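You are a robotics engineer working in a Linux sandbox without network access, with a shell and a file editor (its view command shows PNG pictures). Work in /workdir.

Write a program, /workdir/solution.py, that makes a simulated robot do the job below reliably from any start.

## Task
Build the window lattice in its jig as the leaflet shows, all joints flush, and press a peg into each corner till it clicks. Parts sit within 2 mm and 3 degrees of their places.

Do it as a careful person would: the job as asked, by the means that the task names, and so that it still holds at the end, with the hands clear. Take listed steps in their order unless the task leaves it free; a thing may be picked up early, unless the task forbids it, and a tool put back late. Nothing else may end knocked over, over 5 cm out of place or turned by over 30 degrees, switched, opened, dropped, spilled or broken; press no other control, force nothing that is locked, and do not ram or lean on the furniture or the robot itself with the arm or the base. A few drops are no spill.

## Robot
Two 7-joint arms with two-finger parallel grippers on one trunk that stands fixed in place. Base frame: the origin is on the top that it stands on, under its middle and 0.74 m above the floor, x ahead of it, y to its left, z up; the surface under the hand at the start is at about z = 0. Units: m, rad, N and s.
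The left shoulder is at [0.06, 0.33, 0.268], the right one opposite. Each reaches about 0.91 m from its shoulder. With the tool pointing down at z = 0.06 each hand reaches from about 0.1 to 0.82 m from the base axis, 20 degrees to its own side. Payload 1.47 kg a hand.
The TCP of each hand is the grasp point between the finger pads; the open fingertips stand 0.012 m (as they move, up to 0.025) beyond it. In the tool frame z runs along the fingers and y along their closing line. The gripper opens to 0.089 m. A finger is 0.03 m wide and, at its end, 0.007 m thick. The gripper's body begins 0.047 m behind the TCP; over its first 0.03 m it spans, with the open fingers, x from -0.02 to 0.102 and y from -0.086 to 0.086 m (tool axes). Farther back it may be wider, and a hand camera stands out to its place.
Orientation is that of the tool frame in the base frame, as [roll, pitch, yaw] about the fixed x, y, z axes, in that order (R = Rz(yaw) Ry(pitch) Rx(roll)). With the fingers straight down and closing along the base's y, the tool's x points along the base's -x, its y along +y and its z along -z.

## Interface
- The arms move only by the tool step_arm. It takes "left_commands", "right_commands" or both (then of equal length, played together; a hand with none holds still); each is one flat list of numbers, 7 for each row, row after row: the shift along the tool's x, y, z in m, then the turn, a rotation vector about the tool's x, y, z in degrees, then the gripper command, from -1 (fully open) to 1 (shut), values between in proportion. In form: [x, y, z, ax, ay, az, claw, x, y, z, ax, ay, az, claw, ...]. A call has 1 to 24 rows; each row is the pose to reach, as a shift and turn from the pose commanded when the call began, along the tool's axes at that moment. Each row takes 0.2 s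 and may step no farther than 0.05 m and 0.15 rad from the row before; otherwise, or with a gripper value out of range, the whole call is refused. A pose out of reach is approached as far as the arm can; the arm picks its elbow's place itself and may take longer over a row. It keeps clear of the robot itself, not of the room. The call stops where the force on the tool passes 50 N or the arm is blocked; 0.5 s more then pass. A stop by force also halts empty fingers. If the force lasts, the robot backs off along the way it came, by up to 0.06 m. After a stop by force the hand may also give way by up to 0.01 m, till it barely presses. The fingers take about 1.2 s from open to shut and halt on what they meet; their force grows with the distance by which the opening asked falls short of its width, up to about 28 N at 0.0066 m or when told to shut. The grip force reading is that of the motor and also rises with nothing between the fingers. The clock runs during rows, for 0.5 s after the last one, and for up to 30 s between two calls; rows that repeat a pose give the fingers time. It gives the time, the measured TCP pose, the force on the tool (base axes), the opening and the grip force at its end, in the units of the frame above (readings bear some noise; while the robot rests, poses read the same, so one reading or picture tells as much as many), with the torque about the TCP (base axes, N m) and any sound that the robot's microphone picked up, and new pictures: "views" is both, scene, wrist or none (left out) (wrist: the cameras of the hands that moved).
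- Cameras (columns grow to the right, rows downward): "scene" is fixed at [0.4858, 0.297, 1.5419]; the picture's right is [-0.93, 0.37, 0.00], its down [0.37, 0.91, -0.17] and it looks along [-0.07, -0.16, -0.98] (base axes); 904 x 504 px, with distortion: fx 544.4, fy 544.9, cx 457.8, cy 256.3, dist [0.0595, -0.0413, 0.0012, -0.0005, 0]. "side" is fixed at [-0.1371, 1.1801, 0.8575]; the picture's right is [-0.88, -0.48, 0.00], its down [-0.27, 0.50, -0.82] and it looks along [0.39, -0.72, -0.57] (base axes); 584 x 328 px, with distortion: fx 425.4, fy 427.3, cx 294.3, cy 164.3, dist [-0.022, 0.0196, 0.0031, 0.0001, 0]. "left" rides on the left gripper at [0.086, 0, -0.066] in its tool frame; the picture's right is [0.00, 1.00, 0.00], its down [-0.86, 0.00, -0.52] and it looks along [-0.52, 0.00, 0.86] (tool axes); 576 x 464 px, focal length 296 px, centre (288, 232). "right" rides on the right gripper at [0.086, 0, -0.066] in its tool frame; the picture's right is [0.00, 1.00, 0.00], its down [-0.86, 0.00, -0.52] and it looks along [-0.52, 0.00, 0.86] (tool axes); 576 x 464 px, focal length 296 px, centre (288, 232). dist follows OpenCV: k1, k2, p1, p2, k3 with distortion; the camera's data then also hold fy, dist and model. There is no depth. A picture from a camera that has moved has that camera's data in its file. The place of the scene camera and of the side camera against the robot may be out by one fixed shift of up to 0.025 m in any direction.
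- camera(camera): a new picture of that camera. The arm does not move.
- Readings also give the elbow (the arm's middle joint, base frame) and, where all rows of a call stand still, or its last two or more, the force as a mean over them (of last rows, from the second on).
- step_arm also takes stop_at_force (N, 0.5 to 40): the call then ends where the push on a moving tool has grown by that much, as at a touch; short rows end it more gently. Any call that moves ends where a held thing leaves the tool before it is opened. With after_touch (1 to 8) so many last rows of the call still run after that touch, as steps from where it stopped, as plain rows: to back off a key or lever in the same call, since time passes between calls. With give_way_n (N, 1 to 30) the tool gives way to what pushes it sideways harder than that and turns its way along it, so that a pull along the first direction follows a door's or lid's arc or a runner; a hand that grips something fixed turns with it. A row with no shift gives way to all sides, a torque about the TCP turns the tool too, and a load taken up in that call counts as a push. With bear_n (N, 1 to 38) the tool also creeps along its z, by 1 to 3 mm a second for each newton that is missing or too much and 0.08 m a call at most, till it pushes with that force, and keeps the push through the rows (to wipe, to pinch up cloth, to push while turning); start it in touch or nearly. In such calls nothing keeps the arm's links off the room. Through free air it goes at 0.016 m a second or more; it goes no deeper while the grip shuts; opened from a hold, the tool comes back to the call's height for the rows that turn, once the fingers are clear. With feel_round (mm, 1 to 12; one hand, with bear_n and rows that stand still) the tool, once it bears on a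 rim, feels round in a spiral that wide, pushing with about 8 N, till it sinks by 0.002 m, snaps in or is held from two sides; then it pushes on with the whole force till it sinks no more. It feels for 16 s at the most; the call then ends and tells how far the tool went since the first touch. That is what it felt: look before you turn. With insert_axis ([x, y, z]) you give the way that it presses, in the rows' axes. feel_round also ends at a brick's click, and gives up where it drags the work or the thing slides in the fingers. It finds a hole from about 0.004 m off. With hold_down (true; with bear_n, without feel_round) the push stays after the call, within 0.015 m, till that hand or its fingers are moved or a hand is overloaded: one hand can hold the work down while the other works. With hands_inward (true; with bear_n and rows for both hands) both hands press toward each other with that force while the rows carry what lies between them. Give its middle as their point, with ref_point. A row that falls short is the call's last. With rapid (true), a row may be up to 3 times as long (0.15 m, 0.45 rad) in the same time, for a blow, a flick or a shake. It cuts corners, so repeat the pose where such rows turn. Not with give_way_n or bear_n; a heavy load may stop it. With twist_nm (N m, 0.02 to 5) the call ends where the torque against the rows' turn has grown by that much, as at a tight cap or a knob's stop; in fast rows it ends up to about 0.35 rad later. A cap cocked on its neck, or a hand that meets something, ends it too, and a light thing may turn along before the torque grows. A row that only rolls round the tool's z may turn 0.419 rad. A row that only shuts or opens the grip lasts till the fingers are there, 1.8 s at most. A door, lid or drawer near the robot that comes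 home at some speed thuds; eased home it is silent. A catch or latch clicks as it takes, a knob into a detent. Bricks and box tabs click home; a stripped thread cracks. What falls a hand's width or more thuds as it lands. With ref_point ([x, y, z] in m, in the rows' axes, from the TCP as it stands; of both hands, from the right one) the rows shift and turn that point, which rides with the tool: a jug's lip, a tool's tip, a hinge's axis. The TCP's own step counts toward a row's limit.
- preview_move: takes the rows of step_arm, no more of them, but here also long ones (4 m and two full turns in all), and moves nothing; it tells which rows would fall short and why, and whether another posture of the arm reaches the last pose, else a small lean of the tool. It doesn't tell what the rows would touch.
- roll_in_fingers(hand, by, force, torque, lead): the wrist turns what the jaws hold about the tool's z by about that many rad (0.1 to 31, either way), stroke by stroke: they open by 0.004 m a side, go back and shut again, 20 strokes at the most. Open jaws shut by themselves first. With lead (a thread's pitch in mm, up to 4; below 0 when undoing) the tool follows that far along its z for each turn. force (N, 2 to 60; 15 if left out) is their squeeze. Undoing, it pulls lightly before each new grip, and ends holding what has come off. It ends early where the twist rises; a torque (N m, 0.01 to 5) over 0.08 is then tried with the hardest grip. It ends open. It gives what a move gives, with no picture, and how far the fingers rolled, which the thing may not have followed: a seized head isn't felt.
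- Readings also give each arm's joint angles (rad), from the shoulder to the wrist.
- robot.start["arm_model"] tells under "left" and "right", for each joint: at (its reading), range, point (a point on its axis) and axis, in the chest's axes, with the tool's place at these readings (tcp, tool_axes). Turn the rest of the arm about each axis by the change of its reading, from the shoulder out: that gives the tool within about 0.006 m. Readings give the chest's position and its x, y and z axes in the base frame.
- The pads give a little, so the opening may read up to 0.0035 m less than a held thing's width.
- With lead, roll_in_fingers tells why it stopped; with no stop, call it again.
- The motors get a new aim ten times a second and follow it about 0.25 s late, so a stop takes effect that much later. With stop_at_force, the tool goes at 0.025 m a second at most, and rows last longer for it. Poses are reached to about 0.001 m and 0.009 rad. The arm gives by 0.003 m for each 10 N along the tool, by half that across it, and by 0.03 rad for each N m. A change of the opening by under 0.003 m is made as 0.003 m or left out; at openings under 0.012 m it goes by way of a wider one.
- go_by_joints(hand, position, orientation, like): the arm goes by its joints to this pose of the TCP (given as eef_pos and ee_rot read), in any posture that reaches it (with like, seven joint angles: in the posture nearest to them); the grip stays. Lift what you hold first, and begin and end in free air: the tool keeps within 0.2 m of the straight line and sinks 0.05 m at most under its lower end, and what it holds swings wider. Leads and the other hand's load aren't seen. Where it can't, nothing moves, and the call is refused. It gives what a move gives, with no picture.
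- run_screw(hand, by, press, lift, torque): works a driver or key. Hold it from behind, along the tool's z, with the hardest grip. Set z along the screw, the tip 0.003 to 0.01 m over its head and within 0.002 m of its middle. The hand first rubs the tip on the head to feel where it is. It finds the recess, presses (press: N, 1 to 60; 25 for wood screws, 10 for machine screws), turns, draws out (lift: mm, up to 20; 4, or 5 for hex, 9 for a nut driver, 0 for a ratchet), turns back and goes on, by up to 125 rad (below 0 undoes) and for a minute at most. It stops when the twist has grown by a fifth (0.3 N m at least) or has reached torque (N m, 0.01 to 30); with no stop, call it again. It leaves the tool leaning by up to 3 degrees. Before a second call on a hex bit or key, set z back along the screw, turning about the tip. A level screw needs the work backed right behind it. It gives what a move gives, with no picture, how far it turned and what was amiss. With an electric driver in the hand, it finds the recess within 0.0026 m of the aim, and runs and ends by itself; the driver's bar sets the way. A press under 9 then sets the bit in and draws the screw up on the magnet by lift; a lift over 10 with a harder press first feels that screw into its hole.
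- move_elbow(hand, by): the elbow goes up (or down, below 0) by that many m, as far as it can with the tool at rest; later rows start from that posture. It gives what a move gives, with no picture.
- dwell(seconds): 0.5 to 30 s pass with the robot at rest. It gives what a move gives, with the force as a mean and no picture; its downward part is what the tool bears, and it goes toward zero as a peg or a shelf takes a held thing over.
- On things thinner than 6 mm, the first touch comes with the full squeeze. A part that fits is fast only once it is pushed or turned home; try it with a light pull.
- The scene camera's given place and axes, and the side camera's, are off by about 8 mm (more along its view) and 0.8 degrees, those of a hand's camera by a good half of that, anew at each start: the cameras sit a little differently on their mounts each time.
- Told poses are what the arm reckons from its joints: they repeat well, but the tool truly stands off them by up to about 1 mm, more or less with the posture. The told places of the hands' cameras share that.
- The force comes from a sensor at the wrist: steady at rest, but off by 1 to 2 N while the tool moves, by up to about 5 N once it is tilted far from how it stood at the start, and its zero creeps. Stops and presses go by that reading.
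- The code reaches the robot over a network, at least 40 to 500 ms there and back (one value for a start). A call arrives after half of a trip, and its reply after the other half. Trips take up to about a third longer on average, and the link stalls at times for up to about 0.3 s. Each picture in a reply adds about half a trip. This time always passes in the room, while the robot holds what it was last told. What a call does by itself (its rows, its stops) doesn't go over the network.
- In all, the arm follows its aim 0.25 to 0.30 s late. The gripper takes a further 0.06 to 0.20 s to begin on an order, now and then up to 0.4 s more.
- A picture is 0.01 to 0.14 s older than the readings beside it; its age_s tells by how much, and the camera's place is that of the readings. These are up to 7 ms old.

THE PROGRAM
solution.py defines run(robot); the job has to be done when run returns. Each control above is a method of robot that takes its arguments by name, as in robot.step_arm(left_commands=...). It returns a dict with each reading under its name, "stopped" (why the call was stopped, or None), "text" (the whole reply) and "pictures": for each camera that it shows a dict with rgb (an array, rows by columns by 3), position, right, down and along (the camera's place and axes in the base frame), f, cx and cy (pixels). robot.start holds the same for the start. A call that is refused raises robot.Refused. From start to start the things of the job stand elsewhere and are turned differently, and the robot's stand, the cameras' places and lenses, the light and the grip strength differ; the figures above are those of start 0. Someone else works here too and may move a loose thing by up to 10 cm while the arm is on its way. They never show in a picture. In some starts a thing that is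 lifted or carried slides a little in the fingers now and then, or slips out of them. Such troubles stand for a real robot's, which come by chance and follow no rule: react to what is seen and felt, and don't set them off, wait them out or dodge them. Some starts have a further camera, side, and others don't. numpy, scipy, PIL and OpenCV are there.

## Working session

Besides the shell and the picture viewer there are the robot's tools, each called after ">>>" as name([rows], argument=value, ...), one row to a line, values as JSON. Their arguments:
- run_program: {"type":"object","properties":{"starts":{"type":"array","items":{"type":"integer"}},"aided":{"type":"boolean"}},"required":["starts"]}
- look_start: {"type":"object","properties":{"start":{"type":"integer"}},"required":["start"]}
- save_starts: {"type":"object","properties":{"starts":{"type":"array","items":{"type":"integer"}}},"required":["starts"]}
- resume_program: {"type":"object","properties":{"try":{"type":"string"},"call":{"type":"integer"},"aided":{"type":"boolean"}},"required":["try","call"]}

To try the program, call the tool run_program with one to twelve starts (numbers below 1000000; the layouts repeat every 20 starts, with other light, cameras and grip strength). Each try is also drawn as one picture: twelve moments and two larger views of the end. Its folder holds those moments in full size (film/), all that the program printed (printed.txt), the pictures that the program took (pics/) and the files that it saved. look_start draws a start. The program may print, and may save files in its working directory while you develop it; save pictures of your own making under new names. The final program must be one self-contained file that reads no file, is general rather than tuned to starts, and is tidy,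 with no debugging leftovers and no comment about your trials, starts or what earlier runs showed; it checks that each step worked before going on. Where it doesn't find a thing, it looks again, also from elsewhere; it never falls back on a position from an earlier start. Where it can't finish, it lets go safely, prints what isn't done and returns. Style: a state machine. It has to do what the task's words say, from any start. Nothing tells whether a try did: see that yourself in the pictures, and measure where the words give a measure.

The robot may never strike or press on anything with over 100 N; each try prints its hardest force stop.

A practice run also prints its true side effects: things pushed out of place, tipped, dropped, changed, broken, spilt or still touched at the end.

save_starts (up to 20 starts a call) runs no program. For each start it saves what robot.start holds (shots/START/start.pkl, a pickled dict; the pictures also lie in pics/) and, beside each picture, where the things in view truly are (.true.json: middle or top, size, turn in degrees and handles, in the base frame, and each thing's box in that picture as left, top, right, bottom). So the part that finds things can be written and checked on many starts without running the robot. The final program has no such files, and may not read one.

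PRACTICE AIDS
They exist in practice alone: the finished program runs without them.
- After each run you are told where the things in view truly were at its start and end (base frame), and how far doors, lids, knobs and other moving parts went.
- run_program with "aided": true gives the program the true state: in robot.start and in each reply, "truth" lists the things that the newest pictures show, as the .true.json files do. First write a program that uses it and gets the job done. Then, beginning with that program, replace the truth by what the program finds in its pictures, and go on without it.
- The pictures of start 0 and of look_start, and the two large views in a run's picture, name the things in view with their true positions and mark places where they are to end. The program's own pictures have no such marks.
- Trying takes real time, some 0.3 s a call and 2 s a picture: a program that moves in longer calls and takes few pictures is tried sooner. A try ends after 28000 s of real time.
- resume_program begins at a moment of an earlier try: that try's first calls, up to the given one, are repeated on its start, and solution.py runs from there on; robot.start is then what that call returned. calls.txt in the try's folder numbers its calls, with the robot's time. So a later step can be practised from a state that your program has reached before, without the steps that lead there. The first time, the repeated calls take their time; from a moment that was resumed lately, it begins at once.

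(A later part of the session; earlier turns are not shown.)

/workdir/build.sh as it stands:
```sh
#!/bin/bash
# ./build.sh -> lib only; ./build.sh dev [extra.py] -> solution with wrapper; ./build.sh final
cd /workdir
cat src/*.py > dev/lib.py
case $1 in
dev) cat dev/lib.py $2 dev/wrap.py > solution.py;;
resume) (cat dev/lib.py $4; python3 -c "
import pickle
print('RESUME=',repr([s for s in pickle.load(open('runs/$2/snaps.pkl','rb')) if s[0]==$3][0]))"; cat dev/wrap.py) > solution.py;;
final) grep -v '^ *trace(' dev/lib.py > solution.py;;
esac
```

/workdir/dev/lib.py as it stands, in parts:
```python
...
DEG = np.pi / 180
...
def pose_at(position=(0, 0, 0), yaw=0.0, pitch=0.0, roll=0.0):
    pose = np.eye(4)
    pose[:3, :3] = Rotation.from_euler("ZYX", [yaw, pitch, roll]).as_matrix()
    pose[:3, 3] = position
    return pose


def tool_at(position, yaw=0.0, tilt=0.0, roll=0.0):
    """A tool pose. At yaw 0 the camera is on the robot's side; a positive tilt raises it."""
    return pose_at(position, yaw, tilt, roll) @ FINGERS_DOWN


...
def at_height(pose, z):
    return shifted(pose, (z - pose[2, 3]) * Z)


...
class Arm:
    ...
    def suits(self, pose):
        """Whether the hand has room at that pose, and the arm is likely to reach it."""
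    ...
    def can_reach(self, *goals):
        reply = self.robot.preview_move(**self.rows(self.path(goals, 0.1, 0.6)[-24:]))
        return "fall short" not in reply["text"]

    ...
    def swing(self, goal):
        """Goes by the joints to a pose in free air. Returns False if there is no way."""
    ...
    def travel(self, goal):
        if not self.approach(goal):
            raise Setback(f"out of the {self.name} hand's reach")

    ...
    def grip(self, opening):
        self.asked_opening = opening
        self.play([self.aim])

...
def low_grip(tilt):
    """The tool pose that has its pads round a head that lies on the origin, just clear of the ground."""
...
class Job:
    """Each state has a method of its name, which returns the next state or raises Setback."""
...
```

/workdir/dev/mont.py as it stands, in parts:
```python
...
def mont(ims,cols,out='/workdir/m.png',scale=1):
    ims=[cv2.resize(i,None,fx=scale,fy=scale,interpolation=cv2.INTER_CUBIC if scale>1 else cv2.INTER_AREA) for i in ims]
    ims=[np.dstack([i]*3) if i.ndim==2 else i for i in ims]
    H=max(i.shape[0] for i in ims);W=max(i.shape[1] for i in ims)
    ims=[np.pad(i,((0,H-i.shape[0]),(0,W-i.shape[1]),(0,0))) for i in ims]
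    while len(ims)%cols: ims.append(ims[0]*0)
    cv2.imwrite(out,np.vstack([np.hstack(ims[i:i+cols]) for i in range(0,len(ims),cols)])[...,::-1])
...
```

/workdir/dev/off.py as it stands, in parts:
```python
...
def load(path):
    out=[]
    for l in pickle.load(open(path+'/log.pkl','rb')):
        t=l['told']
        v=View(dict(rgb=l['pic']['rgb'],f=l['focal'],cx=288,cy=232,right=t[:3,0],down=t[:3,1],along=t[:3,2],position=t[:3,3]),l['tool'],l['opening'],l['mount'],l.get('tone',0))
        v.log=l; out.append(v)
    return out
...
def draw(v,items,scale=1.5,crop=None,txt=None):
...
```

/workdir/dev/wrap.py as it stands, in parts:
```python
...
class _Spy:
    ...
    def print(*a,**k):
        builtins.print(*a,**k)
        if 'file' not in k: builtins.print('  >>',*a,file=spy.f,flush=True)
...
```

>>> run_program(starts=[1,2,3,4,7,8,10,15], aided=true)

```text
start 1: the program ran to its end; ended at 1174 s after 770 calls; force stops 0; side effects: none; picture: runs/015_start1/film.png
truly, at the start (base frame, m): lattice stile middle [0.286, 0.103, 0.011], turned -5.0 degrees; lower lattice bar middle [0.423, 0.205, 0.011], turned -178.0 degrees; lower lattice bar middle [0.375, 0.249, 0.011], turned -2.0 degrees; lower lattice bar middle [0.376, 0.425, 0.011], turned 11.0 degrees; lattice stile middle [0.319, 0.16, 0.011], turned 0.0 degrees; lattice rail middle [0.33, -0.265, 0.011], turned -4.0 degrees; cross lattice bar middle [0.315, -0.379, 0.011], turned 3.0 degrees; cross lattice bar middle [0.298, -0.421, 0.011], turned 3.0 degrees; cross lattice bar middle [0.3, -0.479, 0.011], turned 0.0 degrees; cross lattice bar middle [0.373, -0.527, 0.011], turned 1.0 degrees; lattice rail middle [0.334, -0.329, 0.011], turned -1.0 degrees; corner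 peg middle [0.568, 0.256, 0.008], turned 72.0 degrees; corner peg middle [0.146, 0.254, 0.008], turned 30.0 degrees; corner peg middle [0.141, 0.204, 0.008], turned 75.0 degrees; corner peg middle [0.203, 0.356, 0.008], turned -100.0 degrees; leaflet middle [0.59, -0.103, 0.133], turned -88.0 degrees
truly, at the end (base frame, m): lattice stile middle [0.323, -0.19, 0.023], turned 0.0 degrees; lower lattice bar middle [0.323, -0.134, 0.023], turned 180.0 degrees; lower lattice bar middle [0.323, -0.08, 0.023], turned 0.0 degrees; lower lattice bar middle [0.323, -0.026, 0.023], turned 0.0 degrees; lattice stile middle [0.323, 0.03, 0.023], turned 180.0 degrees; lattice rail middle [0.435, -0.08, 0.023], turned 90.0 degrees; cross lattice bar middle [0.389, -0.08, 0.023], turned 90.0 degrees; cross lattice bar middle [0.257, -0.08, 0.023], turned 90.0 degrees; cross lattice bar middle [0.345, -0.08, 0.023], turned 90.0 degrees; cross lattice bar middle [0.301, -0.08, 0.023], turned 90.0 degrees; lattice rail middle [0.211, -0.08, 0.023], turned 90.0 degrees; corner peg middle [0.435, -0.19, 0.031], turned -92.0 degrees; corner peg middle [0.435, 0.03, 0.031], turned -79.0 degrees; corner peg middle [0.211, -0.19, 0.032], turned -47.0 degrees; corner peg middle [0.211, 0.03, 0.031], turned -101.0 degrees; slat blank middle [0.284, -0.592, 0.066], turned -90.0 degrees
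CARRY_BAR: the left hand didn't get there (stopped in row 7 (left hand): the held thing left the tool; the commanded pose is now the measured one)
CARRY_BAR: the right hand didn't get there (stopped in row 5 (right hand): the held thing left the tool; the commanded pose is now the measured one)
CHECK_PEG: the peg isn't where it was laid
The lattice is built and pegged.

start 2: the program ran to its end; ended at 1287 s after 823 calls; force stops 0; side effects: none; picture: runs/015_start2/film.png
truly, at the start (base frame, m): lattice stile middle [0.283, 0.153, 0.011], turned -179.0 degrees; lower lattice bar middle [0.324, 0.27, 0.011], turned 0.0 degrees; lower lattice bar middle [0.392, 0.315, 0.011], turned -2.0 degrees; lower lattice bar middle [0.335, 0.36, 0.011], turned 2.0 degrees; lattice stile middle [0.328, 0.212, 0.011], turned 3.0 degrees; lattice rail middle [0.304, -0.209, 0.011], turned -8.0 degrees; cross lattice bar middle [0.375, -0.322, 0.011], turned -2.0 degrees; cross lattice bar middle [0.385, -0.374, 0.011], turned -1.0 degrees; cross lattice bar middle [0.385, -0.415, 0.011], turned -1.0 degrees; cross lattice bar middle [0.291, -0.478, 0.011], turned -6.0 degrees; lattice rail middle [0.506, -0.279, 0.011], turned -177.0 degrees; corner peg middle [0.162, 0.333, 0.008], turned 126.0 degrees; corner peg middle [0.509, 0.41, 0.008], turned 112.0 degrees; corner peg middle [0.604, 0.384, 0.008], turned 104.0 degrees; corner peg middle [0.27, 0.493, 0.008], turned 61.0 degrees; peg stand middle [0.373, 0.402, 0.011], turned -90.0 degrees
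truly, at the end (base frame, m): lattice stile middle [0.373, -0.14, 0.023], turned -180.0 degrees; lower lattice bar middle [0.373, -0.084, 0.023], turned 0.0 degrees; lower lattice bar middle [0.373, -0.03, 0.023], turned 0.0 degrees; lower lattice bar middle [0.373, 0.024, 0.023], turned 0.0 degrees; lattice stile middle [0.373, 0.08, 0.023], turned 0.0 degrees; lattice rail middle [0.485, -0.03, 0.023], turned 90.0 degrees; cross lattice bar middle [0.439, -0.03, 0.023], turned 90.0 degrees; cross lattice bar middle [0.307, -0.03, 0.023], turned 90.0 degrees; cross lattice bar middle [0.395, -0.03, 0.023], turned 90.0 degrees; cross lattice bar middle [0.351, -0.03, 0.023], turned 90.0 degrees; lattice rail middle [0.261, -0.03, 0.023], turned -90.0 degrees; corner peg middle [0.162, 0.333, 0.008], turned 126.0 degrees; corner peg middle [0.485, -0.14, 0.031], turned -140.0 degrees; corner peg middle [0.261, -0.14, 0.031], turned -104.0 degrees; corner peg middle [0.485, 0.08, 0.031], turned -79.0 degrees; slat blank middle [0.286, -0.542, 0.066], turned -90.0 degrees
LAY_OUT_PEG: the peg is out of reach
LAY_OUT_PEG: the peg is out of reach
LAY_OUT_PEG: the peg is out of reach
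LAY_OUT_PEG: the peg is out of reach
LAY_OUT_PEG: the peg is out of reach
LAY_OUT_PEG: the peg is out of reach
LAY_OUT_PEG: the peg is out of reach
LAY_OUT_PEG: the peg is out of reach
LAY_OUT_PEG: the peg is out of reach
Not done: the peg at (-112, +110) mm

start 3: the program ran to its end; ended at 1170 s after 734 calls; force stops 0; side effects: none; picture: runs/015_start3/film.png
truly, at the start (base frame, m): lattice stile middle [0.383, 0.155, 0.011], turned -5.0 degrees; lower lattice bar middle [0.398, 0.246, 0.011], turned 1.0 degrees; lower lattice bar middle [0.41, 0.292, 0.011], turned 178.0 degrees; lower lattice bar middle [0.415, 0.343, 0.011], turned -6.0 degrees; lattice stile middle [0.325, 0.208, 0.011], turned 0.0 degrees; lattice rail middle [0.357, -0.218, 0.011], turned 1.0 degrees; cross lattice bar middle [0.294, -0.328, 0.011], turned -1.0 degrees; cross lattice bar middle [0.365, -0.37, 0.011], turned 3.0 degrees; cross lattice bar middle [0.371, -0.409, 0.011], turned 1.0 degrees; cross lattice bar middle [0.393, -0.464, 0.011], turned 7.0 degrees; lattice rail middle [0.353, -0.271, 0.011], turned 0.0 degrees; corner peg middle [0.216, 0.365, 0.008], turned 128.0 degrees; corner peg middle [0.111, 0.186, 0.008], turned -66.0 degrees; corner peg middle [0.446, 0.505, 0.008], turned -69.0 degrees; corner peg middle [0.197, 0.416, 0.008], turned -26.0 degrees; leaflet middle [0.641, 0.007, 0.133], turned -91.0 degrees
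truly, at the end (base frame, m): lattice stile middle [0.373, -0.14, 0.023], turned 0.0 degrees; lower lattice bar middle [0.373, -0.084, 0.023], turned 0.0 degrees; lower lattice bar middle [0.373, -0.03, 0.023], turned -180.0 degrees; lower lattice bar middle [0.373, 0.024, 0.023], turned 0.0 degrees; lattice stile middle [0.373, 0.08, 0.023], turned 0.0 degrees; lattice rail middle [0.485, -0.03, 0.023], turned 90.0 degrees; cross lattice bar middle [0.439, -0.03, 0.023], turned 90.0 degrees; cross lattice bar middle [0.307, -0.03, 0.023], turned 90.0 degrees; cross lattice bar middle [0.395, -0.03, 0.023], turned 90.0 degrees; cross lattice bar middle [0.351, -0.03, 0.023], turned 90.0 degrees; lattice rail middle [0.261, -0.03, 0.023], turned 90.0 degrees; corner peg middle [0.485, -0.14, 0.031], turned -134.0 degrees; corner peg middle [0.485, 0.08, 0.031], turned -32.0 degrees; corner peg middle [0.261, -0.14, 0.031], turned -101.0 degrees; corner peg middle [0.261, 0.08, 0.031], turned -86.0 degrees; slat blank middle [0.286, -0.542, 0.066], turned -90.0 degrees
PICK_BAR: the lower bar is no longer where it was
CARRY_BAR: the right hand didn't get there (stopped in row 6 (right hand): the held thing left the tool; the commanded pose is now the measured one)
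LAY_OUT_PEG: the left hand didn't get there (stopped in row 11 (left hand): the held thing left the tool; the commanded pose is now the measured one)
The lattice is built and pegged.

start 4: the program ran to its end; ended at 1092 s after 717 calls; force stops 0; side effects: none; picture: runs/015_start4/film.png
truly, at the start (base frame, m): lattice stile middle [0.306, 0.099, 0.011], turned -1.0 degrees; lower lattice bar middle [0.324, 0.201, 0.011], turned -3.0 degrees; lower lattice bar middle [0.289, 0.247, 0.011], turned 2.0 degrees; lower lattice bar middle [0.341, 0.288, 0.011], turned -3.0 degrees; lattice stile middle [0.286, 0.152, 0.011], turned 3.0 degrees; lattice rail middle [0.329, -0.275, 0.011], turned -2.0 degrees; cross lattice bar middle [0.316, -0.362, 0.011], turned -3.0 degrees; cross lattice bar middle [0.295, -0.4, 0.011], turned 0.0 degrees; cross lattice bar middle [0.238, -0.441, 0.011], turned -4.0 degrees; cross lattice bar middle [0.342, -0.499, 0.011], turned 8.0 degrees; lattice rail middle [0.319, -0.32, 0.011], turned 0.0 degrees; corner peg middle [0.209, 0.412, 0.008], turned -67.0 degrees; corner peg middle [0.508, 0.377, 0.008], turned 4.0 degrees; corner peg middle [0.229, 0.337, 0.023], turned 36.0 degrees; corner peg middle [0.435, 0.356, 0.008], turned -137.0 degrees; leaflet middle [0.589, -0.094, 0.133], turned -92.0 degrees
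truly, at the end (base frame, m): lattice stile middle [0.323, -0.19, 0.023], turned 0.0 degrees; lower lattice bar middle [0.323, -0.134, 0.023], turned -180.0 degrees; lower lattice bar middle [0.323, -0.08, 0.023], turned 0.0 degrees; lower lattice bar middle [0.323, -0.026, 0.023], turned 0.0 degrees; lattice stile middle [0.323, 0.03, 0.023], turned 0.0 degrees; lattice rail middle [0.435, -0.08, 0.023], turned 90.0 degrees; cross lattice bar middle [0.389, -0.08, 0.023], turned 90.0 degrees; cross lattice bar middle [0.257, -0.08, 0.023], turned 90.0 degrees; cross lattice bar middle [0.345, -0.08, 0.023], turned 90.0 degrees; cross lattice bar middle [0.301, -0.08, 0.023], turned 90.0 degrees; lattice rail middle [0.211, -0.081, 0.023], turned 90.0 degrees; corner peg middle [0.211, 0.03, 0.031], turned -101.0 degrees; corner peg middle [0.435, 0.03, 0.031], turned -90.0 degrees; corner peg middle [0.211, -0.19, 0.031], turned -100.0 degrees; corner peg middle [0.435, -0.19, 0.031], turned -150.0 degrees; slat blank middle [0.284, -0.592, 0.066], turned -90.0 degrees
PICK_BAR: the stile is no longer where it was
CARRY_BAR: the left hand didn't get there (stopped in row 5 (left hand): the held thing left the tool; the commanded pose is now the measured one)
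The lattice is built and pegged.

start 7: the program ran to its end; ended at 1545 s after 744 calls; force stops 0; side effects: none; picture: runs/015_start7/film.png
truly, at the start (base frame, m): lattice stile middle [0.385, 0.151, 0.011], turned -1.0 degrees; lower lattice bar middle [0.377, 0.259, 0.011], turned 0.0 degrees; lower lattice bar middle [0.54, 0.51, 0.011], turned 174.0 degrees; lower lattice bar middle [0.332, 0.349, 0.011], turned -1.0 degrees; lattice stile middle [0.387, 0.215, 0.011], turned -4.0 degrees; lattice rail middle [0.369, -0.207, 0.011], turned 0.0 degrees; cross lattice bar middle [0.406, -0.309, 0.011], turned 0.0 degrees; cross lattice bar middle [0.469, -0.352, 0.011], turned -2.0 degrees; cross lattice bar middle [0.384, -0.406, 0.011], turned -7.0 degrees; cross lattice bar middle [0.455, -0.472, 0.011], turned 5.0 degrees; lattice rail middle [0.37, -0.247, 0.011], turned -1.0 degrees; corner peg middle [0.568, 0.254, 0.008], turned 80.0 degrees; corner peg middle [0.35, 0.303, 0.008], turned -119.0 degrees; corner peg middle [0.585, 0.307, 0.008], turned 29.0 degrees; corner peg middle [0.173, 0.292, 0.008], turned 38.0 degrees; leaflet middle [0.639, -0.03, 0.133], turned -90.0 degrees
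truly, at the end (base frame, m): lattice stile middle [0.373, -0.14, 0.023], turned 0.0 degrees; lower lattice bar middle [0.373, -0.084, 0.023], turned 0.0 degrees; lower lattice bar middle [0.373, 0.024, 0.023], turned -180.0 degrees; lower lattice bar middle [0.373, -0.03, 0.023], turned 0.0 degrees; lattice stile middle [0.373, 0.08, 0.023], turned 0.0 degrees; lattice rail middle [0.485, -0.03, 0.023], turned 90.0 degrees; cross lattice bar middle [0.439, -0.03, 0.023], turned 90.0 degrees; cross lattice bar middle [0.307, -0.03, 0.023], turned 90.0 degrees; cross lattice bar middle [0.395, -0.03, 0.023], turned 90.0 degrees; cross lattice bar middle [0.351, -0.03, 0.023], turned 90.0 degrees; lattice rail middle [0.261, -0.03, 0.023], turned 90.0 degrees; corner peg middle [0.261, 0.08, 0.031], turned -96.0 degrees; corner peg middle [0.485, -0.14, 0.031], turned -120.0 degrees; corner peg middle [0.261, -0.14, 0.031], turned -85.0 degrees; corner peg middle [0.485, 0.08, 0.031], turned -102.0 degrees; slat blank middle [0.286, -0.542, 0.066], turned -90.0 degrees
PRESS_BAR: the stile isn't flush
The lattice is built and pegged.

start 8: the program ran to its end; ended at 1301 s after 715 calls; force stops 0; side effects: none; picture: runs/015_start8/film.png
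truly, at the start (base frame, m): lattice stile middle [0.345, 0.249, 0.011], turned 3.0 degrees; lower lattice bar middle [0.447, 0.373, 0.011], turned 2.0 degrees; lower lattice bar middle [0.461, 0.578, 0.011], turned 165.0 degrees; lower lattice bar middle [0.209, 0.424, 0.011], turned 174.0 degrees; lattice stile middle [0.291, 0.311, 0.011], turned 177.0 degrees; lattice rail middle [0.355, -0.115, 0.011], turned 4.0 degrees; cross lattice bar middle [0.373, -0.228, 0.011], turned 0.0 degrees; cross lattice bar middle [0.369, -0.263, 0.011], turned 0.0 degrees; cross lattice bar middle [0.461, -0.304, 0.011], turned -180.0 degrees; cross lattice bar middle [0.459, -0.375, 0.011], turned -7.0 degrees; lattice rail middle [0.357, -0.182, 0.011], turned -2.0 degrees; corner peg middle [0.461, 0.43, 0.008], turned -151.0 degrees; corner peg middle [0.596, 0.432, 0.008], turned -46.0 degrees; corner peg middle [0.245, 0.56, 0.008], turned 55.0 degrees; corner peg middle [0.505, 0.307, 0.008], turned 32.0 degrees; leaflet middle [0.641, 0.106, 0.133], turned -88.0 degrees
truly, at the end (base frame, m): lattice stile middle [0.373, -0.04, 0.023], turned 0.0 degrees; lower lattice bar middle [0.373, 0.016, 0.023], turned 0.0 degrees; lower lattice bar middle [0.373, 0.124, 0.023], turned -180.0 degrees; lower lattice bar middle [0.373, 0.07, 0.023], turned -180.0 degrees; lattice stile middle [0.373, 0.18, 0.023], turned -180.0 degrees; lattice rail middle [0.485, 0.07, 0.023], turned 90.0 degrees; cross lattice bar middle [0.439, 0.07, 0.023], turned 90.0 degrees; cross lattice bar middle [0.307, 0.07, 0.023], turned 90.0 degrees; cross lattice bar middle [0.395, 0.07, 0.023], turned -90.0 degrees; cross lattice bar middle [0.351, 0.07, 0.023], turned 90.0 degrees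; lattice rail middle [0.261, 0.07, 0.023], turned 90.0 degrees; corner peg middle [0.261, -0.04, 0.031], turned -52.0 degrees; corner peg middle [0.485, 0.18, 0.031], turned -44.0 degrees; corner peg middle [0.261, 0.18, 0.031], turned -62.0 degrees; corner peg middle [0.485, -0.04, 0.031], turned -79.0 degrees; slat blank middle [0.382, -0.498, 0.066], turned -90.0 degrees
CARRY_BAR: the right hand didn't get there (stopped in row 9 (right hand): the held thing left the tool; the commanded pose is now the measured one)
CHECK_PEG: the peg isn't where it was laid
The lattice is built and pegged.

start 10: the program ran to its end; ended at 1347 s after 858 calls; force stops 0; side effects: none; picture: runs/015_start10/film.png
truly, at the start (base frame, m): lattice stile middle [0.389, 0.064, 0.011], turned -3.0 degrees; lower lattice bar middle [0.406, 0.166, 0.011], turned -2.0 degrees; lower lattice bar middle [0.371, 0.205, 0.011], turned -2.0 degrees; lower lattice bar middle [0.397, 0.249, 0.011], turned -1.0 degrees; lattice stile middle [0.368, 0.116, 0.011], turned 3.0 degrees; lattice rail middle [0.387, -0.322, 0.011], turned -5.0 degrees; cross lattice bar middle [0.377, -0.419, 0.011], turned 0.0 degrees; cross lattice bar middle [0.283, -0.484, 0.011], turned 2.0 degrees; cross lattice bar middle [0.252, -0.595, 0.011], turned -2.0 degrees; cross lattice bar middle [0.382, -0.535, 0.011], turned -8.0 degrees; lattice rail middle [0.396, -0.379, 0.011], turned 2.0 degrees; corner peg middle [0.412, 0.396, 0.008], turned 152.0 degrees; corner peg middle [0.165, 0.305, 0.008], turned 84.0 degrees; corner peg middle [0.418, 0.347, 0.008], turned 150.0 degrees; corner peg middle [0.265, 0.39, 0.008], turned 115.0 degrees; leaflet middle [0.644, -0.159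, 0.133], turned -90.0 degrees
truly, at the end (base frame, m): lattice stile middle [0.373, -0.24, 0.023], turned 0.0 degrees; lower lattice bar middle [0.373, -0.184, 0.023], turned 0.0 degrees; lower lattice bar middle [0.373, -0.13, 0.023], turned 0.0 degrees; lower lattice bar middle [0.373, -0.076, 0.023], turned 0.0 degrees; lattice stile middle [0.373, -0.02, 0.023], turned 0.0 degrees; lattice rail middle [0.485, -0.13, 0.023], turned 90.0 degrees; cross lattice bar middle [0.439, -0.13, 0.023], turned 90.0 degrees; cross lattice bar middle [0.307, -0.13, 0.023], turned 90.0 degrees; cross lattice bar middle [0.351, -0.13, 0.023], turned 90.0 degrees; cross lattice bar middle [0.395, -0.13, 0.023], turned 90.0 degrees; lattice rail middle [0.261, -0.13, 0.023], turned 90.0 degrees; corner peg middle [0.485, -0.24, 0.031], turned -149.0 degrees; corner peg middle [0.485, -0.02, 0.031], turned -101.0 degrees; corner peg middle [0.261, -0.019, 0.031], turned -97.0 degrees; corner peg middle [0.261, -0.24, 0.031], turned 79.0 degrees; slat blank middle [0.284, -0.649, 0.066], turned -90.0 degrees
CARRY_BAR: the right hand didn't get there (stopped in row 4 (right hand): the held thing left the tool; the commanded pose is now the measured one)
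CARRY_BAR: the right hand didn't get there (stopped in row 10 (right hand): the held thing left the tool; the commanded pose is now the measured one)
PICK_BAR: the fingers met something beside the cross bar
CARRY_PEG: the corner is out of reach
The lattice is built and pegged.

start 15: the program ran to its end; ended at 1108 s after 723 calls; force stops 0; side effects: none; picture: runs/015_start15/film.png
truly, at the start (base frame, m): lattice stile middle [0.429, 0.058, 0.011], turned -1.0 degrees; lower lattice bar middle [0.335, 0.168, 0.011], turned -179.0 degrees; lower lattice bar middle [0.397, 0.21, 0.011], turned -2.0 degrees; lower lattice bar middle [0.383, 0.258, 0.011], turned 1.0 degrees; lattice stile middle [0.335, 0.128, 0.011], turned 1.0 degrees; lattice rail middle [0.326, -0.32, 0.011], turned 3.0 degrees; cross lattice bar middle [0.357, -0.408, 0.011], turned -1.0 degrees; cross lattice bar middle [0.395, -0.474, 0.011], turned 6.0 degrees; cross lattice bar middle [0.426, -0.594, 0.011], turned 180.0 degrees; cross lattice bar middle [0.39, -0.532, 0.011], turned 4.0 degrees; lattice rail middle [0.347, -0.371, 0.011], turned 0.0 degrees; corner peg middle [0.13, 0.223, 0.008], turned -14.0 degrees; corner peg middle [0.266, 0.385, 0.008], turned -105.0 degrees; corner peg middle [0.427, 0.382, 0.008], turned 91.0 degrees; corner peg middle [0.585, 0.239, 0.008], turned -49.0 degrees; leaflet middle [0.644, -0.194, 0.133], turned -90.0 degrees
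truly, at the end (base frame, m): lattice stile middle [0.373, -0.24, 0.023], turned 0.0 degrees; lower lattice bar middle [0.373, -0.184, 0.023], turned -180.0 degrees; lower lattice bar middle [0.373, -0.13, 0.023], turned 0.0 degrees; lower lattice bar middle [0.373, -0.076, 0.023], turned 0.0 degrees; lattice stile middle [0.373, -0.02, 0.023], turned 0.0 degrees; lattice rail middle [0.485, -0.13, 0.023], turned 90.0 degrees; cross lattice bar middle [0.439, -0.13, 0.023], turned 90.0 degrees; cross lattice bar middle [0.307, -0.13, 0.023], turned 90.0 degrees; cross lattice bar middle [0.351, -0.13, 0.023], turned -90.0 degrees; cross lattice bar middle [0.395, -0.13, 0.023], turned 90.0 degrees; lattice rail middle [0.261, -0.131, 0.023], turned 90.0 degrees; corner peg middle [0.485, -0.02, 0.031], turned -101.0 degrees; corner peg middle [0.261, -0.02, 0.031], turned -56.0 degrees; corner peg middle [0.261, -0.24, 0.031], turned 100.0 degrees; corner peg middle [0.485, -0.24, 0.031], turned -148.0 degrees; slat blank middle [0.286, -0.642, 0.066], turned -90.0 degrees
CARRY_PEG: the left hand didn't get there (stopped in row 10 (left hand): the held thing left the tool; the commanded pose is now the measured one)
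The lattice is built and pegged.
```

```bash
cd /workdir; cat > tr.sh <<'E'
#!/bin/bash
# tr.sh RUN PATTERN before after [width] [count]
grep -m${6:-1} -B$3 -A$4 -- "$2" /workdir/runs/$1/trace.txt | sed "s/{'hand[^}]*}//; s/\] \[[^]]*\] w /] w /; s/ q \[[^]]*\]//; s/<<genexpr>//; s/{'stop_at_force': /{/; s/ (left hand)//; s/ (right hand)//; s/preview_move //" | grep -v "every row is in reach" | cut -c1-${5:-200}
E
chmod +x tr.sh; grep -h "touched\|True$\|False$" runs/015_start*/trace.txt | tr -d '\n' | sed 's/  \.\. //g; s/touched/ |/g; s/pressed/ /g; s/ True//g'; echo; grep -h "depth" runs/015_start*/trace.txt | tr -d '\n' | sed 's/  \.\. depth//g; s/(0, 0)/|/g'; echo; ./tr.sh 015_start2 "out of reach" 16 0 280; ./tr.sh 015_start10 "corner is out" 8 0 280
```

```text
 | 6.13  -0.07 | 6.17  0.87 | 6.05  -0.55 | 9.48  -0.52 | 12.85  0.85 | 6.18  0.18 | 10.41  -0.19 | 12.93  -0.27 | 12.53  -0.27 | 6.33  -0.17 | 9.62  -0.48 | 6.42  -0.48 | 6.12  -0.18 | 6.39  0.69 | 9.56  0.26 | 12.22  0.22 | 10.68  -0.22 | 13.86  -0.34 | 6.62  -0.48 | 9.28  0.08 | 7.04  -0.16 | 9.59  0.59 | 9.66  -0.04 | 12.94  -0.36 | 7.39  -0.21 | 6.57  -0.23 | 6.52  -0.38 | 11.43  1.23 | 13.51  -0.09 | 6.65  0.55 | 6.83  -0.07
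 | 8.57 | 8.72 | 9.61 | 7.39 | 6.95 | 9.55 | 7.18 | 6.5 | 6.92 | 8.69 | 7.23 | 9.43 | 7.94 | 8.23 | 7.56 | 6.57 | 7.34 | 6.87 | 10.03 | 7.37 | 9.29 | 7.88 | 7.0 | 6.27 | 9.8 | 8.36 | 9.37 | 7.25 | 6.17 | 9.66 | 8.0
526 can_reach<approach<look_closely<examine_peg<find_peg  left hand would fall short: row 1, 2 (row 1: the arm would meet the robot's body; short by 0.01 m and 0.0 rad; no clear posture reaches the last pose from here)
527 swing<approach<look_closely<examine_peg<find_peg l 885.8 [218.1, 375.5, 179.7] [44.9, 33.1, -0.1] F [-0.9, -0.8, 0.5] w 0.0887 0.0  
529 move<approach<look_closely<examine_peg l 887.4 [217.6, 375.1, 87.3] [45.2, 33.3, -0.0] F [-1.0, -1.0, 0.8] w 0.0887 0.0  
530 look<look_closely<examine_peg<find_peg camera left view 84
531 move<look_closely<examine_peg<find_peg l 889.0 [184.9, 342.7, 103.7] [44.9, 14.7, 0.1] F [-0.5, -0.9, 0.7] w 0.0887 0.1  
532 look<look_closely<examine_peg<find_peg camera left view 85
  .. peg [167.   325.92   7.29] [125.84   0.2    0.  ] 0.94
  .. STATE LAY_OUT_PEG @532
533 move<rise<approach<take_peg l 892.1 [190.2, 347.9, 180.3] [44.9, 14.8, 0.0] F [-1.0, -1.1, 0.4] w 0.0887 0.1  
534 swing<approach<take_peg<lay_out_peg l 899.7 [175.7, 313.6, 179.6] [-54.5, 57.2, -0.2] F [-0.7, -1.1, 0.5] w 0.0887 0.1  
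535 can_reach<approach<take_peg<lay_out_peg  left hand would fall short: row 2, 3 (row 2: the arm would meet the robot's body; short by 0.03 m and 0.0 rad; no clear posture reaches the last pose from here; it does with the tool turned by [-0.175, 0.227, 0.436] rad about the base 
536 swing<approach<take_peg<lay_out_peg l 904.1 [164.2, 334.4, 179.6] [-144.1, -21.9, 0.1] F [-0.6, -1.0, 0.8] w 0.0887 0.0  
537 can_reach<approach<take_peg<lay_out_peg  left hand would fall short: row 1, 2, 3 (row 1: the arm would meet the robot's body; short by 0.048 m and 0.0 rad; no clear posture reaches the last pose from here)
538 swing<approach<take_peg<lay_out_peg l 909.2 [173.9, 341.3, 180.0] [35.9, 56.9, 0.0] F [-0.9, -1.1, 0.6] w 0.0887 0.0  
539 can_reach<approach<take_peg<lay_out_peg  left hand would fall short: row 2, 3 (row 2: the arm would meet the robot's body; short by 0.012 m and 0.0 rad; no clear posture reaches the last pose from here; it does with the tool turned by [-0.157, 0.209, 0.0] rad about the base a
  >> LAY_OUT_PEG: the peg is out of reach
  .. check [ 0.42 -0.07 -0.15 -0.    0.1  -2.97] 1.0 0.94
633 feel<take_peg<pick_peg l 1010.4 [431.5, 114.1, 27.6] [89.7, 57.1, -0.2] F [0.1, 0.1, -0.6] w 0.0235 0.1 {4} 
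634 grip<take_peg<pick_peg l 1011.7 [431.5, 114.1, 27.6] [89.7, 57.0, -0.2] F [-0.1, 0.2, -0.5] w 0.0155 24.0  
  .. STATE CARRY_PEG @634
635 move<carry_peg l 1013.1 [431.3, 114.6, 87.3] [89.7, 57.0, -0.2] F [-0.3, 0.0, -1.0] w 0.0155 23.7  
636 can_reach<carry_peg  left hand would fall short: row 7, 8, 9, 10 (row 7: the arm would meet the other arm; short by 0.037 m and 0.0 rad; no clear posture reaches the last pose from here; it does with the tool turned by [-0.367, 0.367, 0.0] rad about the base axes)
637 can_reach<carry_peg  left hand would fall short: row 9, 10, 11 (row 9: the arm would meet the other arm; short by 0.067 m and 0.0 rad; no clear posture reaches the last pose from here; it does with the tool turned by [-0.419, 0.244, -0.209] rad about the base axes)
638 can_reach<carry_peg  left hand would fall short: row 6, 7, 8, 9 (row 6: joint 2, 7 at its end (1 is at the shoulder); short by 0.002 m and 0.559 rad; another posture of the arm reaches the last pose)
  >> CARRY_PEG: the corner is out of reach
```

```bash
cd /workdir && ./tr.sh 015_start1 "isn't where it was laid" 14 0; ./tr.sh 015_start8 "isn't where it was laid" 12 0;  ./tr.sh 015_start7 "isn't flush" 26 0; ./tr.sh 015_start10 "fingers met" 14 0
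```

```text
494 move<lay_out_peg l 776.8 [564.3, 247.2, 76.4] [-108.3, -0.1, 0.1] F [0.9, 0.1, -0.2] w 0.0161 28.0  
495 move<lay_out_peg l 781.6 [413.3, 190.8, 76.6] [117.1, 0.2, -0.1] F [0.8, 0.1, 0.0] w 0.0161 28.0  
496 move<lay_out_peg l 783.6 [383.1, 179.7, 43.2] [90.3, 0.1, -0.1] F [0.6, 0.2, -0.4] w 0.0161 27.8  
497 feel<lay_out_peg l 785.6 [383.6, 179.4, 26.3] [90.3, 0.1, -0.1] F [0.7, 0.0, 0.3] w 0.0161 28.2 {3} stopped in row 6: force
498 grip<let_go<lay_out_peg l 786.8 [383.6, 179.3, 26.2] [90.3, 0.1, -0.1] F [0.6, 0.0, -0.1] w 0.0237 0.1  
  .. STATE CHECK_PEG @498
499 move<rise<approach<look_closely l 789.1 [382.6, 179.9, 180.0] [90.3, 0.1, -0.2] F [0.9, 0.3, -0.1] w 0.0232 0.0  
500 swing<approach<look_closely<examine_peg<check_peg l 790.8 [382.9, 250.6, 180.2] [90.0, 33.1, 0.1] F [0.2, 0.2, -0.6] w 0.0232 0.1  
502 move<approach<look_closely<examine_peg l 792.1 [382.7, 250.5, 87.2] [90.2, 33.0, -0.0] F [-0.3, 0.5, -0.9] w 0.0867 0.0  
503 look<look_closely<examine_peg<check_peg camera left view 81
504 move<look_closely<examine_peg<check_peg l 793.5 [383.1, 203.4, 104.2] [90.0, 14.8, -0.2] F [0.5, 0.1, -0.2] w 0.0888 0.0  
505 look<look_closely<examine_peg<check_peg camera left view 82
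  .. peg [383.64 178.28   8.62] [-72.13  12.99  -0.03] 0.37
  >> CHECK_PEG: the peg isn't where it was laid
525 move<lay_out_peg l 985.6 [433.2, 269.7, 42.8] [-90.0, -0.3, 0.0] F [-0.4, 0.5, 0.3] w 0.0161 23.8  
526 feel<lay_out_peg l 987.8 [432.4, 269.6, 26.1] [-90.1, -0.3, 0.0] F [-0.6, 0.7, 1.1] w 0.0161 23.9 {3} stopped in row 6: force
527 grip<let_go<lay_out_peg l 989.1 [432.4, 269.6, 26.1] [-90.1, -0.3, 0.0] F [-0.3, 0.5, 0.3] w 0.0237 0.1  
  .. STATE CHECK_PEG @527
528 move<rise<approach<look_closely l 991.7 [432.5, 269.6, 178.9] [-90.1, -0.3, 0.0] F [-0.4, 0.5, -0.1] w 0.0237 0.1  
529 swing<approach<look_closely<examine_peg<check_peg l 997.1 [432.3, 340.2, 179.5] [90.3, 32.8, 0.1] F [-0.3, 0.4, 0.2] w 0.0237 0.0  
531 move<approach<look_closely<examine_peg l 999.5 [432.1, 340.2, 87.4] [90.0, 33.1, 0.1] F [-0.4, 0.6, 0.1] w 0.0889 0.1  
532 look<look_closely<examine_peg<check_peg camera left view 87
533 move<look_closely<examine_peg<check_peg l 1002.3 [432.8, 295.2, 102.1] [90.0, 15.0, -0.2] F [-0.4, 0.5, 0.2] w 0.0889 0.1  
534 look<look_closely<examine_peg<check_peg camera left view 88
  .. peg [437.43 269.29   8.06] [-47.11  -0.01  -0.  ] 0.43
  >> CHECK_PEG: the peg isn't where it was laid
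68 feel<pick_bar l 117.5 [386.2, 150.3, 54.6] [178.7, -0.2, 0.0] F [0.2, -0.1, 0.5] w 0.0307 0.1 {4} 
69 look<pick_bar camera left view 13
  .. check [-2.4   1.52  0.03 -0.02  0.29  6.2 ] 0.58
70 settle<pick_bar l 120.4 [385.8, 150.2, 55.0] [178.8, 0.4, 0.1] F [0.2, 0.2, 0.5] w 0.0307 0.1  
71 settle<pick_bar l 122.5 [385.9, 150.3, 55.0] [178.8, 0.1, 0.5] F [0.3, -0.1, 0.4] w 0.0307 0.1  
72 settle<pick_bar l 124.5 [386.3, 150.5, 54.5] [179.3, -0.0, -0.2] F [0.3, 0.0, 0.4] w 0.0307 0.0  
73 feel<pick_bar l 126.9 [386.3, 150.5, 29.7] [179.3, -0.0, -0.2] F [0.2, 0.2, 0.3] w 0.0307 0.1 {4} 
74 grip<pick_bar l 128.7 [386.2, 150.5, 29.8] [179.3, 0.1, -0.2] F [0.3, 0.1, 0.4] w 0.022 27.8  
  .. STATE CARRY_BAR @74
75 move<carry_bar l 130.8 [374.1, 150.8, 80.7] [179.4, -0.1, -0.5] F [0.2, 0.0, -0.1] w 0.022 28.0  
76 move<carry_bar l 135.2 [374.6, -141.2, 79.7] [-179.6, -0.1, -0.5] F [0.1, 0.0, -0.1] w 0.022 28.5  
  .. STATE SEAT_BAR @76
77 look<seat_bar camera left view 14
  .. held [ 0.1  -0.44 -0.02  0.08  0.03 -1.8 ] 0.35 jig [ 0.12  0.31 -0.03  0.02 -0.06  1.1 ] 1.0
78 move<seat_bar l 138.1 [374.0, -140.3, 54.5] [-179.7, -0.1, -0.5] F [0.0, 0.2, -0.1] w 0.022 28.1  
79 settle<seat_bar l 140.2 [373.7, -140.8, 54.1] [-179.7, 0.0, -0.5] F [0.5, 0.2, -0.2] w 0.022 27.6  
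80 settle<seat_bar l 142.2 [374.0, -140.5, 55.0] [-179.2, -0.0, 0.0] F [0.3, 0.2, -0.3] w 0.022 27.3  
81 settle<seat_bar l 144.2 [373.1, -140.8, 55.3] [-179.5, 0.3, -0.3] F [0.0, 0.1, -0.3] w 0.022 27.9  
82 feel<seat_bar l 146.4 [373.8, -141.2, 44.2] [-179.6, -0.2, -0.3] F [0.5, -0.1, 1.3] w 0.022 28.4 {8} stopped in row 5: force
  .. proud [ 0.17  0.63 -2.29  0.41 -2.95  0.8 ]
83 grip<let_go<seat_bar l 148.3 [373.8, -141.0, 44.2] [-179.6, -0.2, -0.3] F [0.3, 0.1, 0.5] w 0.0293 0.0  
  .. STATE PRESS_BAR @83
84 move<rise<press_bar l 150.1 [373.1, -141.2, 78.8] [-179.6, -0.2, -0.2] F [0.1, 0.0, 0.4] w 0.0293 0.0  
85 move<press_bar l 151.9 [455.1, -141.2, 83.7] [179.9, 0.1, -0.1] F [0.1, 0.1, 0.3] w 0.0 20.9  
86 feel<press_bar l 154.8 [455.7, -141.2, 49.5] [179.9, 0.2, -0.1] F [0.5, 0.3, 0.4] w 0.0 20.8 {15} 
  .. pressed -9.4
  >> PRESS_BAR: the stile isn't flush
458 move<approach<look_closely<find_bar r 736.9 [319.9, -684.7, 171.7] [-90.8, 33.0, -0.4] F [0.3, -0.3, -1.0] w 0.0888 0.2  
459 look<look_closely<find_bar camera right view 85
460 move<look_closely<find_bar r 738.6 [320.2, -604.1, 187.3] [-90.6, 15.1, 0.2] F [0.1, -0.4, -1.1] w 0.0888 0.0  
461 look<look_closely<find_bar camera right view 86
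  .. fine [ 321.35 -599.47   12.21] [-0.71  0.06  0.  ] 0.99 0
  .. STATE PICK_BAR @461
462 swing<approach<pick_bar r 742.3 [349.1, -576.6, 178.7] [179.4, -0.3, 12.1] F [0.3, -0.4, -0.9] w 0.0888 0.1  
464 move<approach<pick_bar r 744.1 [348.7, -576.6, 120.3] [179.3, 0.1, 12.2] F [0.1, -0.2, -1.1] w 0.0235 0.1  
465 feel<pick_bar r 748.2 [348.6, -589.8, 56.3] [179.3, 0.1, 12.2] F [0.6, -0.4, -1.0] w 0.0235 0.2 {4} 
466 look<pick_bar camera right view 87
  .. check [ 0.43 -0.01 -0.03  0.02 -0.02 -1.43] 0.95
467 settle<pick_bar r 750.1 [348.7, -589.9, 56.7] [179.3, -0.1, 12.0] F [0.3, -0.2, -1.1] w 0.0235 0.1  
468 feel<pick_bar r 751.9 [348.7, -592.2, 43.5] [179.3, -0.1, 12.0] F [0.4, -0.4, -1.1] w 0.0235 0.0 {4} stopped in row 6: force
  >> PICK_BAR: the fingers met something beside the cross bar
```

```bash
cd /workdir && cat dev/off.py dev/mont.py; sed -n 1,75p runs/015_start7/trace.txt | grep "\.\. \(jig\|survey\|fine\|height\)"
```

```text
import os,sys,glob,pickle,time
os.system('/workdir/build.sh')
import lib
from lib import *
from mont import mont,lab
lib.trace=lambda *a:None
np.set_printoptions(suppress=True,precision=2,linewidth=200)
def load(path):
    out=[]
    for l in pickle.load(open(path+'/log.pkl','rb')):
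        t=l['told']
        v=View(dict(rgb=l['pic']['rgb'],f=l['focal'],cx=288,cy=232,right=t[:3,0],down=t[:3,1],along=t[:3,2],position=t[:3,3]),l['tool'],l['opening'],l['mount'],l.get('tone',0))
        v.log=l; out.append(v)
    return out
def P(p): return np.r_[p[:3,3]*1e3,angles_of(p)/DEG]
def draw(v,items,scale=1.5,crop=None,txt=None):
    im=cv2.resize(np.uint8(v.rgb),None,fx=scale,fy=scale,interpolation=cv2.INTER_CUBIC)
    for it in items:
        pts,ok=it if isinstance(it,tuple) else (it,np.ones(len(it)))
        for u,o in zip(v.project(pts),ok):
            if abs(u).max()<2000: cv2.circle(im,tuple(np.int32(((u+.5)*scale-.5)*16)),18,(0,80,255) if o else (255,0,255),-1,cv2.LINE_AA,4)
    if crop is not None:
        c,r=crop; c=np.int32(v.project(np.array(c))*scale); im=np.pad(im,((r,r),(r,r),(0,0)))[max(c[1],0):max(c[1],0)+2*r,max(c[0],0):max(c[0],0)+2*r]
    return lab(im,v.log['tag'] if txt is None else txt)
KN={'lattice stile':STILE,'lower lattice bar':LOWER,'lattice rail':RAIL,'cross lattice bar':CROSS}
import pickle,sys,cv2,numpy as np
def mont(ims,cols,out='/workdir/m.png',scale=1):
    ims=[cv2.resize(i,None,fx=scale,fy=scale,interpolation=cv2.INTER_CUBIC if scale>1 else cv2.INTER_AREA) for i in ims]
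    ims=[np.dstack([i]*3) if i.ndim==2 else i for i in ims]
    H=max(i.shape[0] for i in ims);W=max(i.shape[1] for i in ims)
    ims=[np.pad(i,((0,H-i.shape[0]),(0,W-i.shape[1]),(0,0))) for i in ims]
    while len(ims)%cols: ims.append(ims[0]*0)
    cv2.imwrite(out,np.vstack([np.hstack(ims[i:i+cols]) for i in range(0,len(ims),cols)])[...,::-1])
def lab(im,t):
    im=np.ascontiguousarray(im).copy(); cv2.putText(im,str(t),(4,16),0,.55,(0,0,0),3); cv2.putText(im,str(t),(4,16),0,.55,(255,255,0),1); return im
if __name__=='__main__':
    L=pickle.load(open(sys.argv[1],'rb')); idx=eval(sys.argv[2])
    mont([lab(L[i]['pic']['rgb'],f"{i} {L[i]['tag']}") for i in idx],int(sys.argv[3]),scale=float(sys.argv[4]) if len(sys.argv)>4 else 1)
  .. jig [373.04 -30.2   -0.01] [ 0.05 -0.01 -0.01] mount [ 0.54 -1.43  0.24  4.84 -5.43  7.93]
  .. height error -0.6
  .. jig [373.71 -31.44   0.02] [-0.1  -0.01 -0.06] mount [-1.75 -1.67 -6.95  3.44 -6.73  4.94]
  .. height error -0.1
  .. survey [388.19 213.42   9.6 ] 0.90/0 [387.03 149.38  10.26] 0.94/0 [597.65 151.11   8.27] 0.42/0 [455.2  210.41  14.25] 0.50/2 [496.31 148.81  48.04] 0.48/2
```

```bash
cd /workdir/dev && grep -m2 "\.\. fine" ../runs/015_start7/trace.txt; cat > t9.py <<'E'
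from off import *
a=load('../runs/015_start7'); b=load('../runs/015_start1'); c=load('../runs/015_start8'); d=load('../runs/015_start10')
for v in (b[82],b[83],c[88],c[89]): print([(t['centre'],t['yaw']) for t in v.log['truth'] if t['name']=='corner peg'])
for v in (a[12],a[13],a[15]): print([(t['centre'],t['yaw']) for t in v.log['truth'] if t['name']=='lattice stile'])
print([(t['name'],t['centre'],t['yaw'],t['tilt']) for t in d[88].log['truth'] if t['centre'][1]<-0.5])
mont([draw(v,[],0.8) for v in (a[11],a[13],a[14],b[82],c[88],d[88])],3)
E
python3 t9.py
```

```text
  .. fine [386.14 150.39   9.59] [-1.07 -0.13 -0.1 ] 0.79 0
  .. fine [ 486.3  -128.68   11.45] [ 8.77 -1.08  0.02] 0.28 0
[([0.39, 0.171, 0.008], 0.0), ([0.146, 0.254, 0.008], 30.0), ([0.141, 0.204, 0.008], 75.0), ([0.203, 0.356, 0.008], -100.0)]
[([0.39, 0.171, 0.008], 0.0), ([0.146, 0.254, 0.008], 30.0), ([0.141, 0.204, 0.008], 75.0), ([0.203, 0.356, 0.008], -100.0)]
[([0.439, 0.261, 0.008], 0.0), ([0.596, 0.432, 0.008], -46.0), ([0.245, 0.56, 0.008], 55.0), ([0.485, -0.04, 0.031], -79.0)]
[([0.439, 0.261, 0.008], 0.0), ([0.596, 0.432, 0.008], -46.0), ([0.245, 0.56, 0.008], 55.0), ([0.485, -0.04, 0.031], -79.0)]
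[([0.385, 0.151, 0.011], -1.0), ([0.387, 0.215, 0.011], -4.0)]
[([0.304, 0.154, 0.011], -1.0), ([0.387, 0.215, 0.011], -4.0)]
[([0.292, -0.141, 0.029], 0.0), ([0.387, 0.215, 0.011], -4.0)]
[('cross lattice bar', [0.322, -0.6, 0.011], -1.0, 0), ('slat blank', [0.333, -0.65, 0.066], -89.0, 4)]
```

View /workdir/m.png

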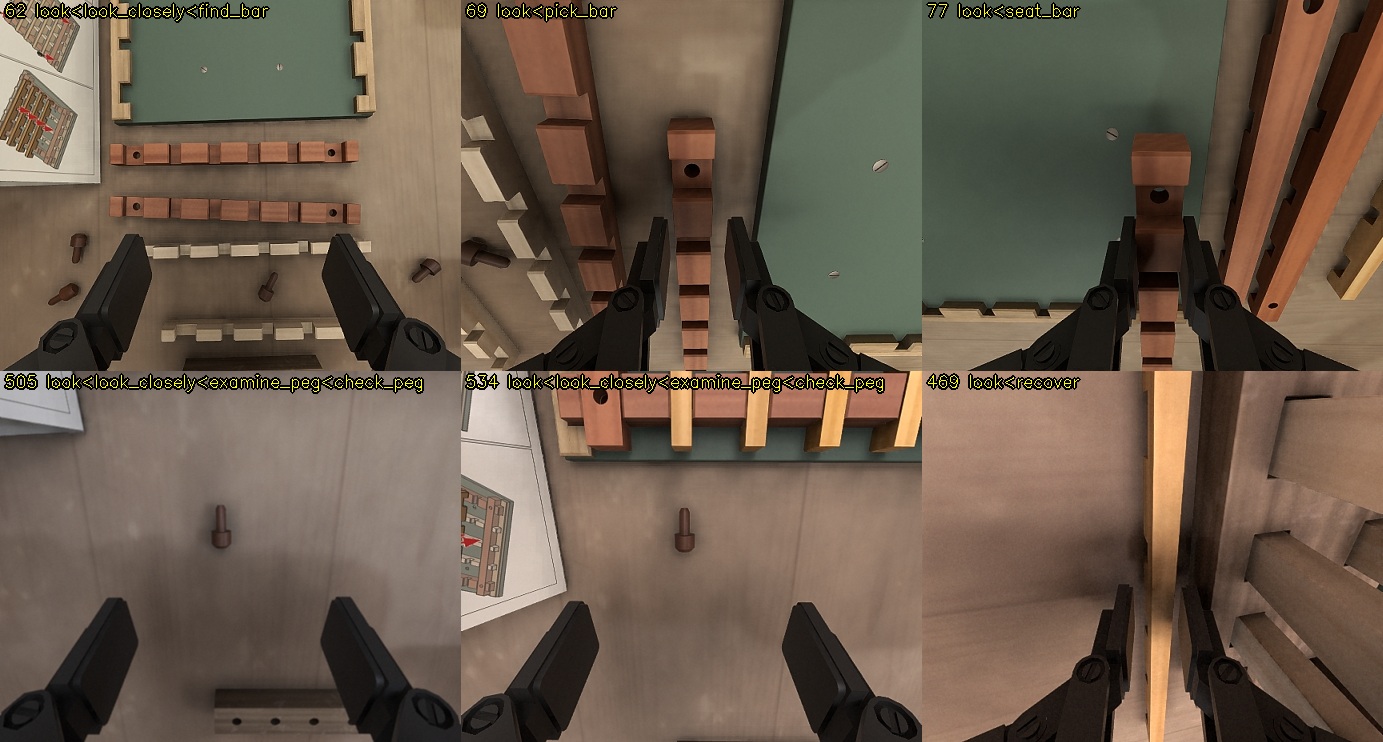

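```bash
cd /workdir && cat > dev/x_base.py <<'E'

def run(robot):
    j=Job(robot); a=j.left
    j.right.travel(tool_at(j.right.shoulder+(0.08,-0.3,0.08),-210*DEG))
    a.grip(0.04)
    for tilt in (-30,-22,0,30,45,57,66,72):
        row=''
        for yaw in (12,20,30,45,60,75,90,105,120,135,150,180):
            g=lambda r: pose_at((0.06+r,0.33,0),yaw*DEG)@low_grip(tilt*DEG)
            best=0
            if a.suits(g(0.19)) and a.swing(at_height(g(0.19),0.18)):
                for r in (0.19,0.17,0.15,0.13,0.12,0.11,0.1,0.09):
                    if not a.can_reach(at_height(g(r),0.18),g(r)): break
                    best=r*(1 if a.suits(g(r)) else -1)
            row+=f'{best*100:5.0f}'
        print(f'{tilt:4d}',row)
E
./build.sh dev dev/x_base.py
```

```text
(no output)
```

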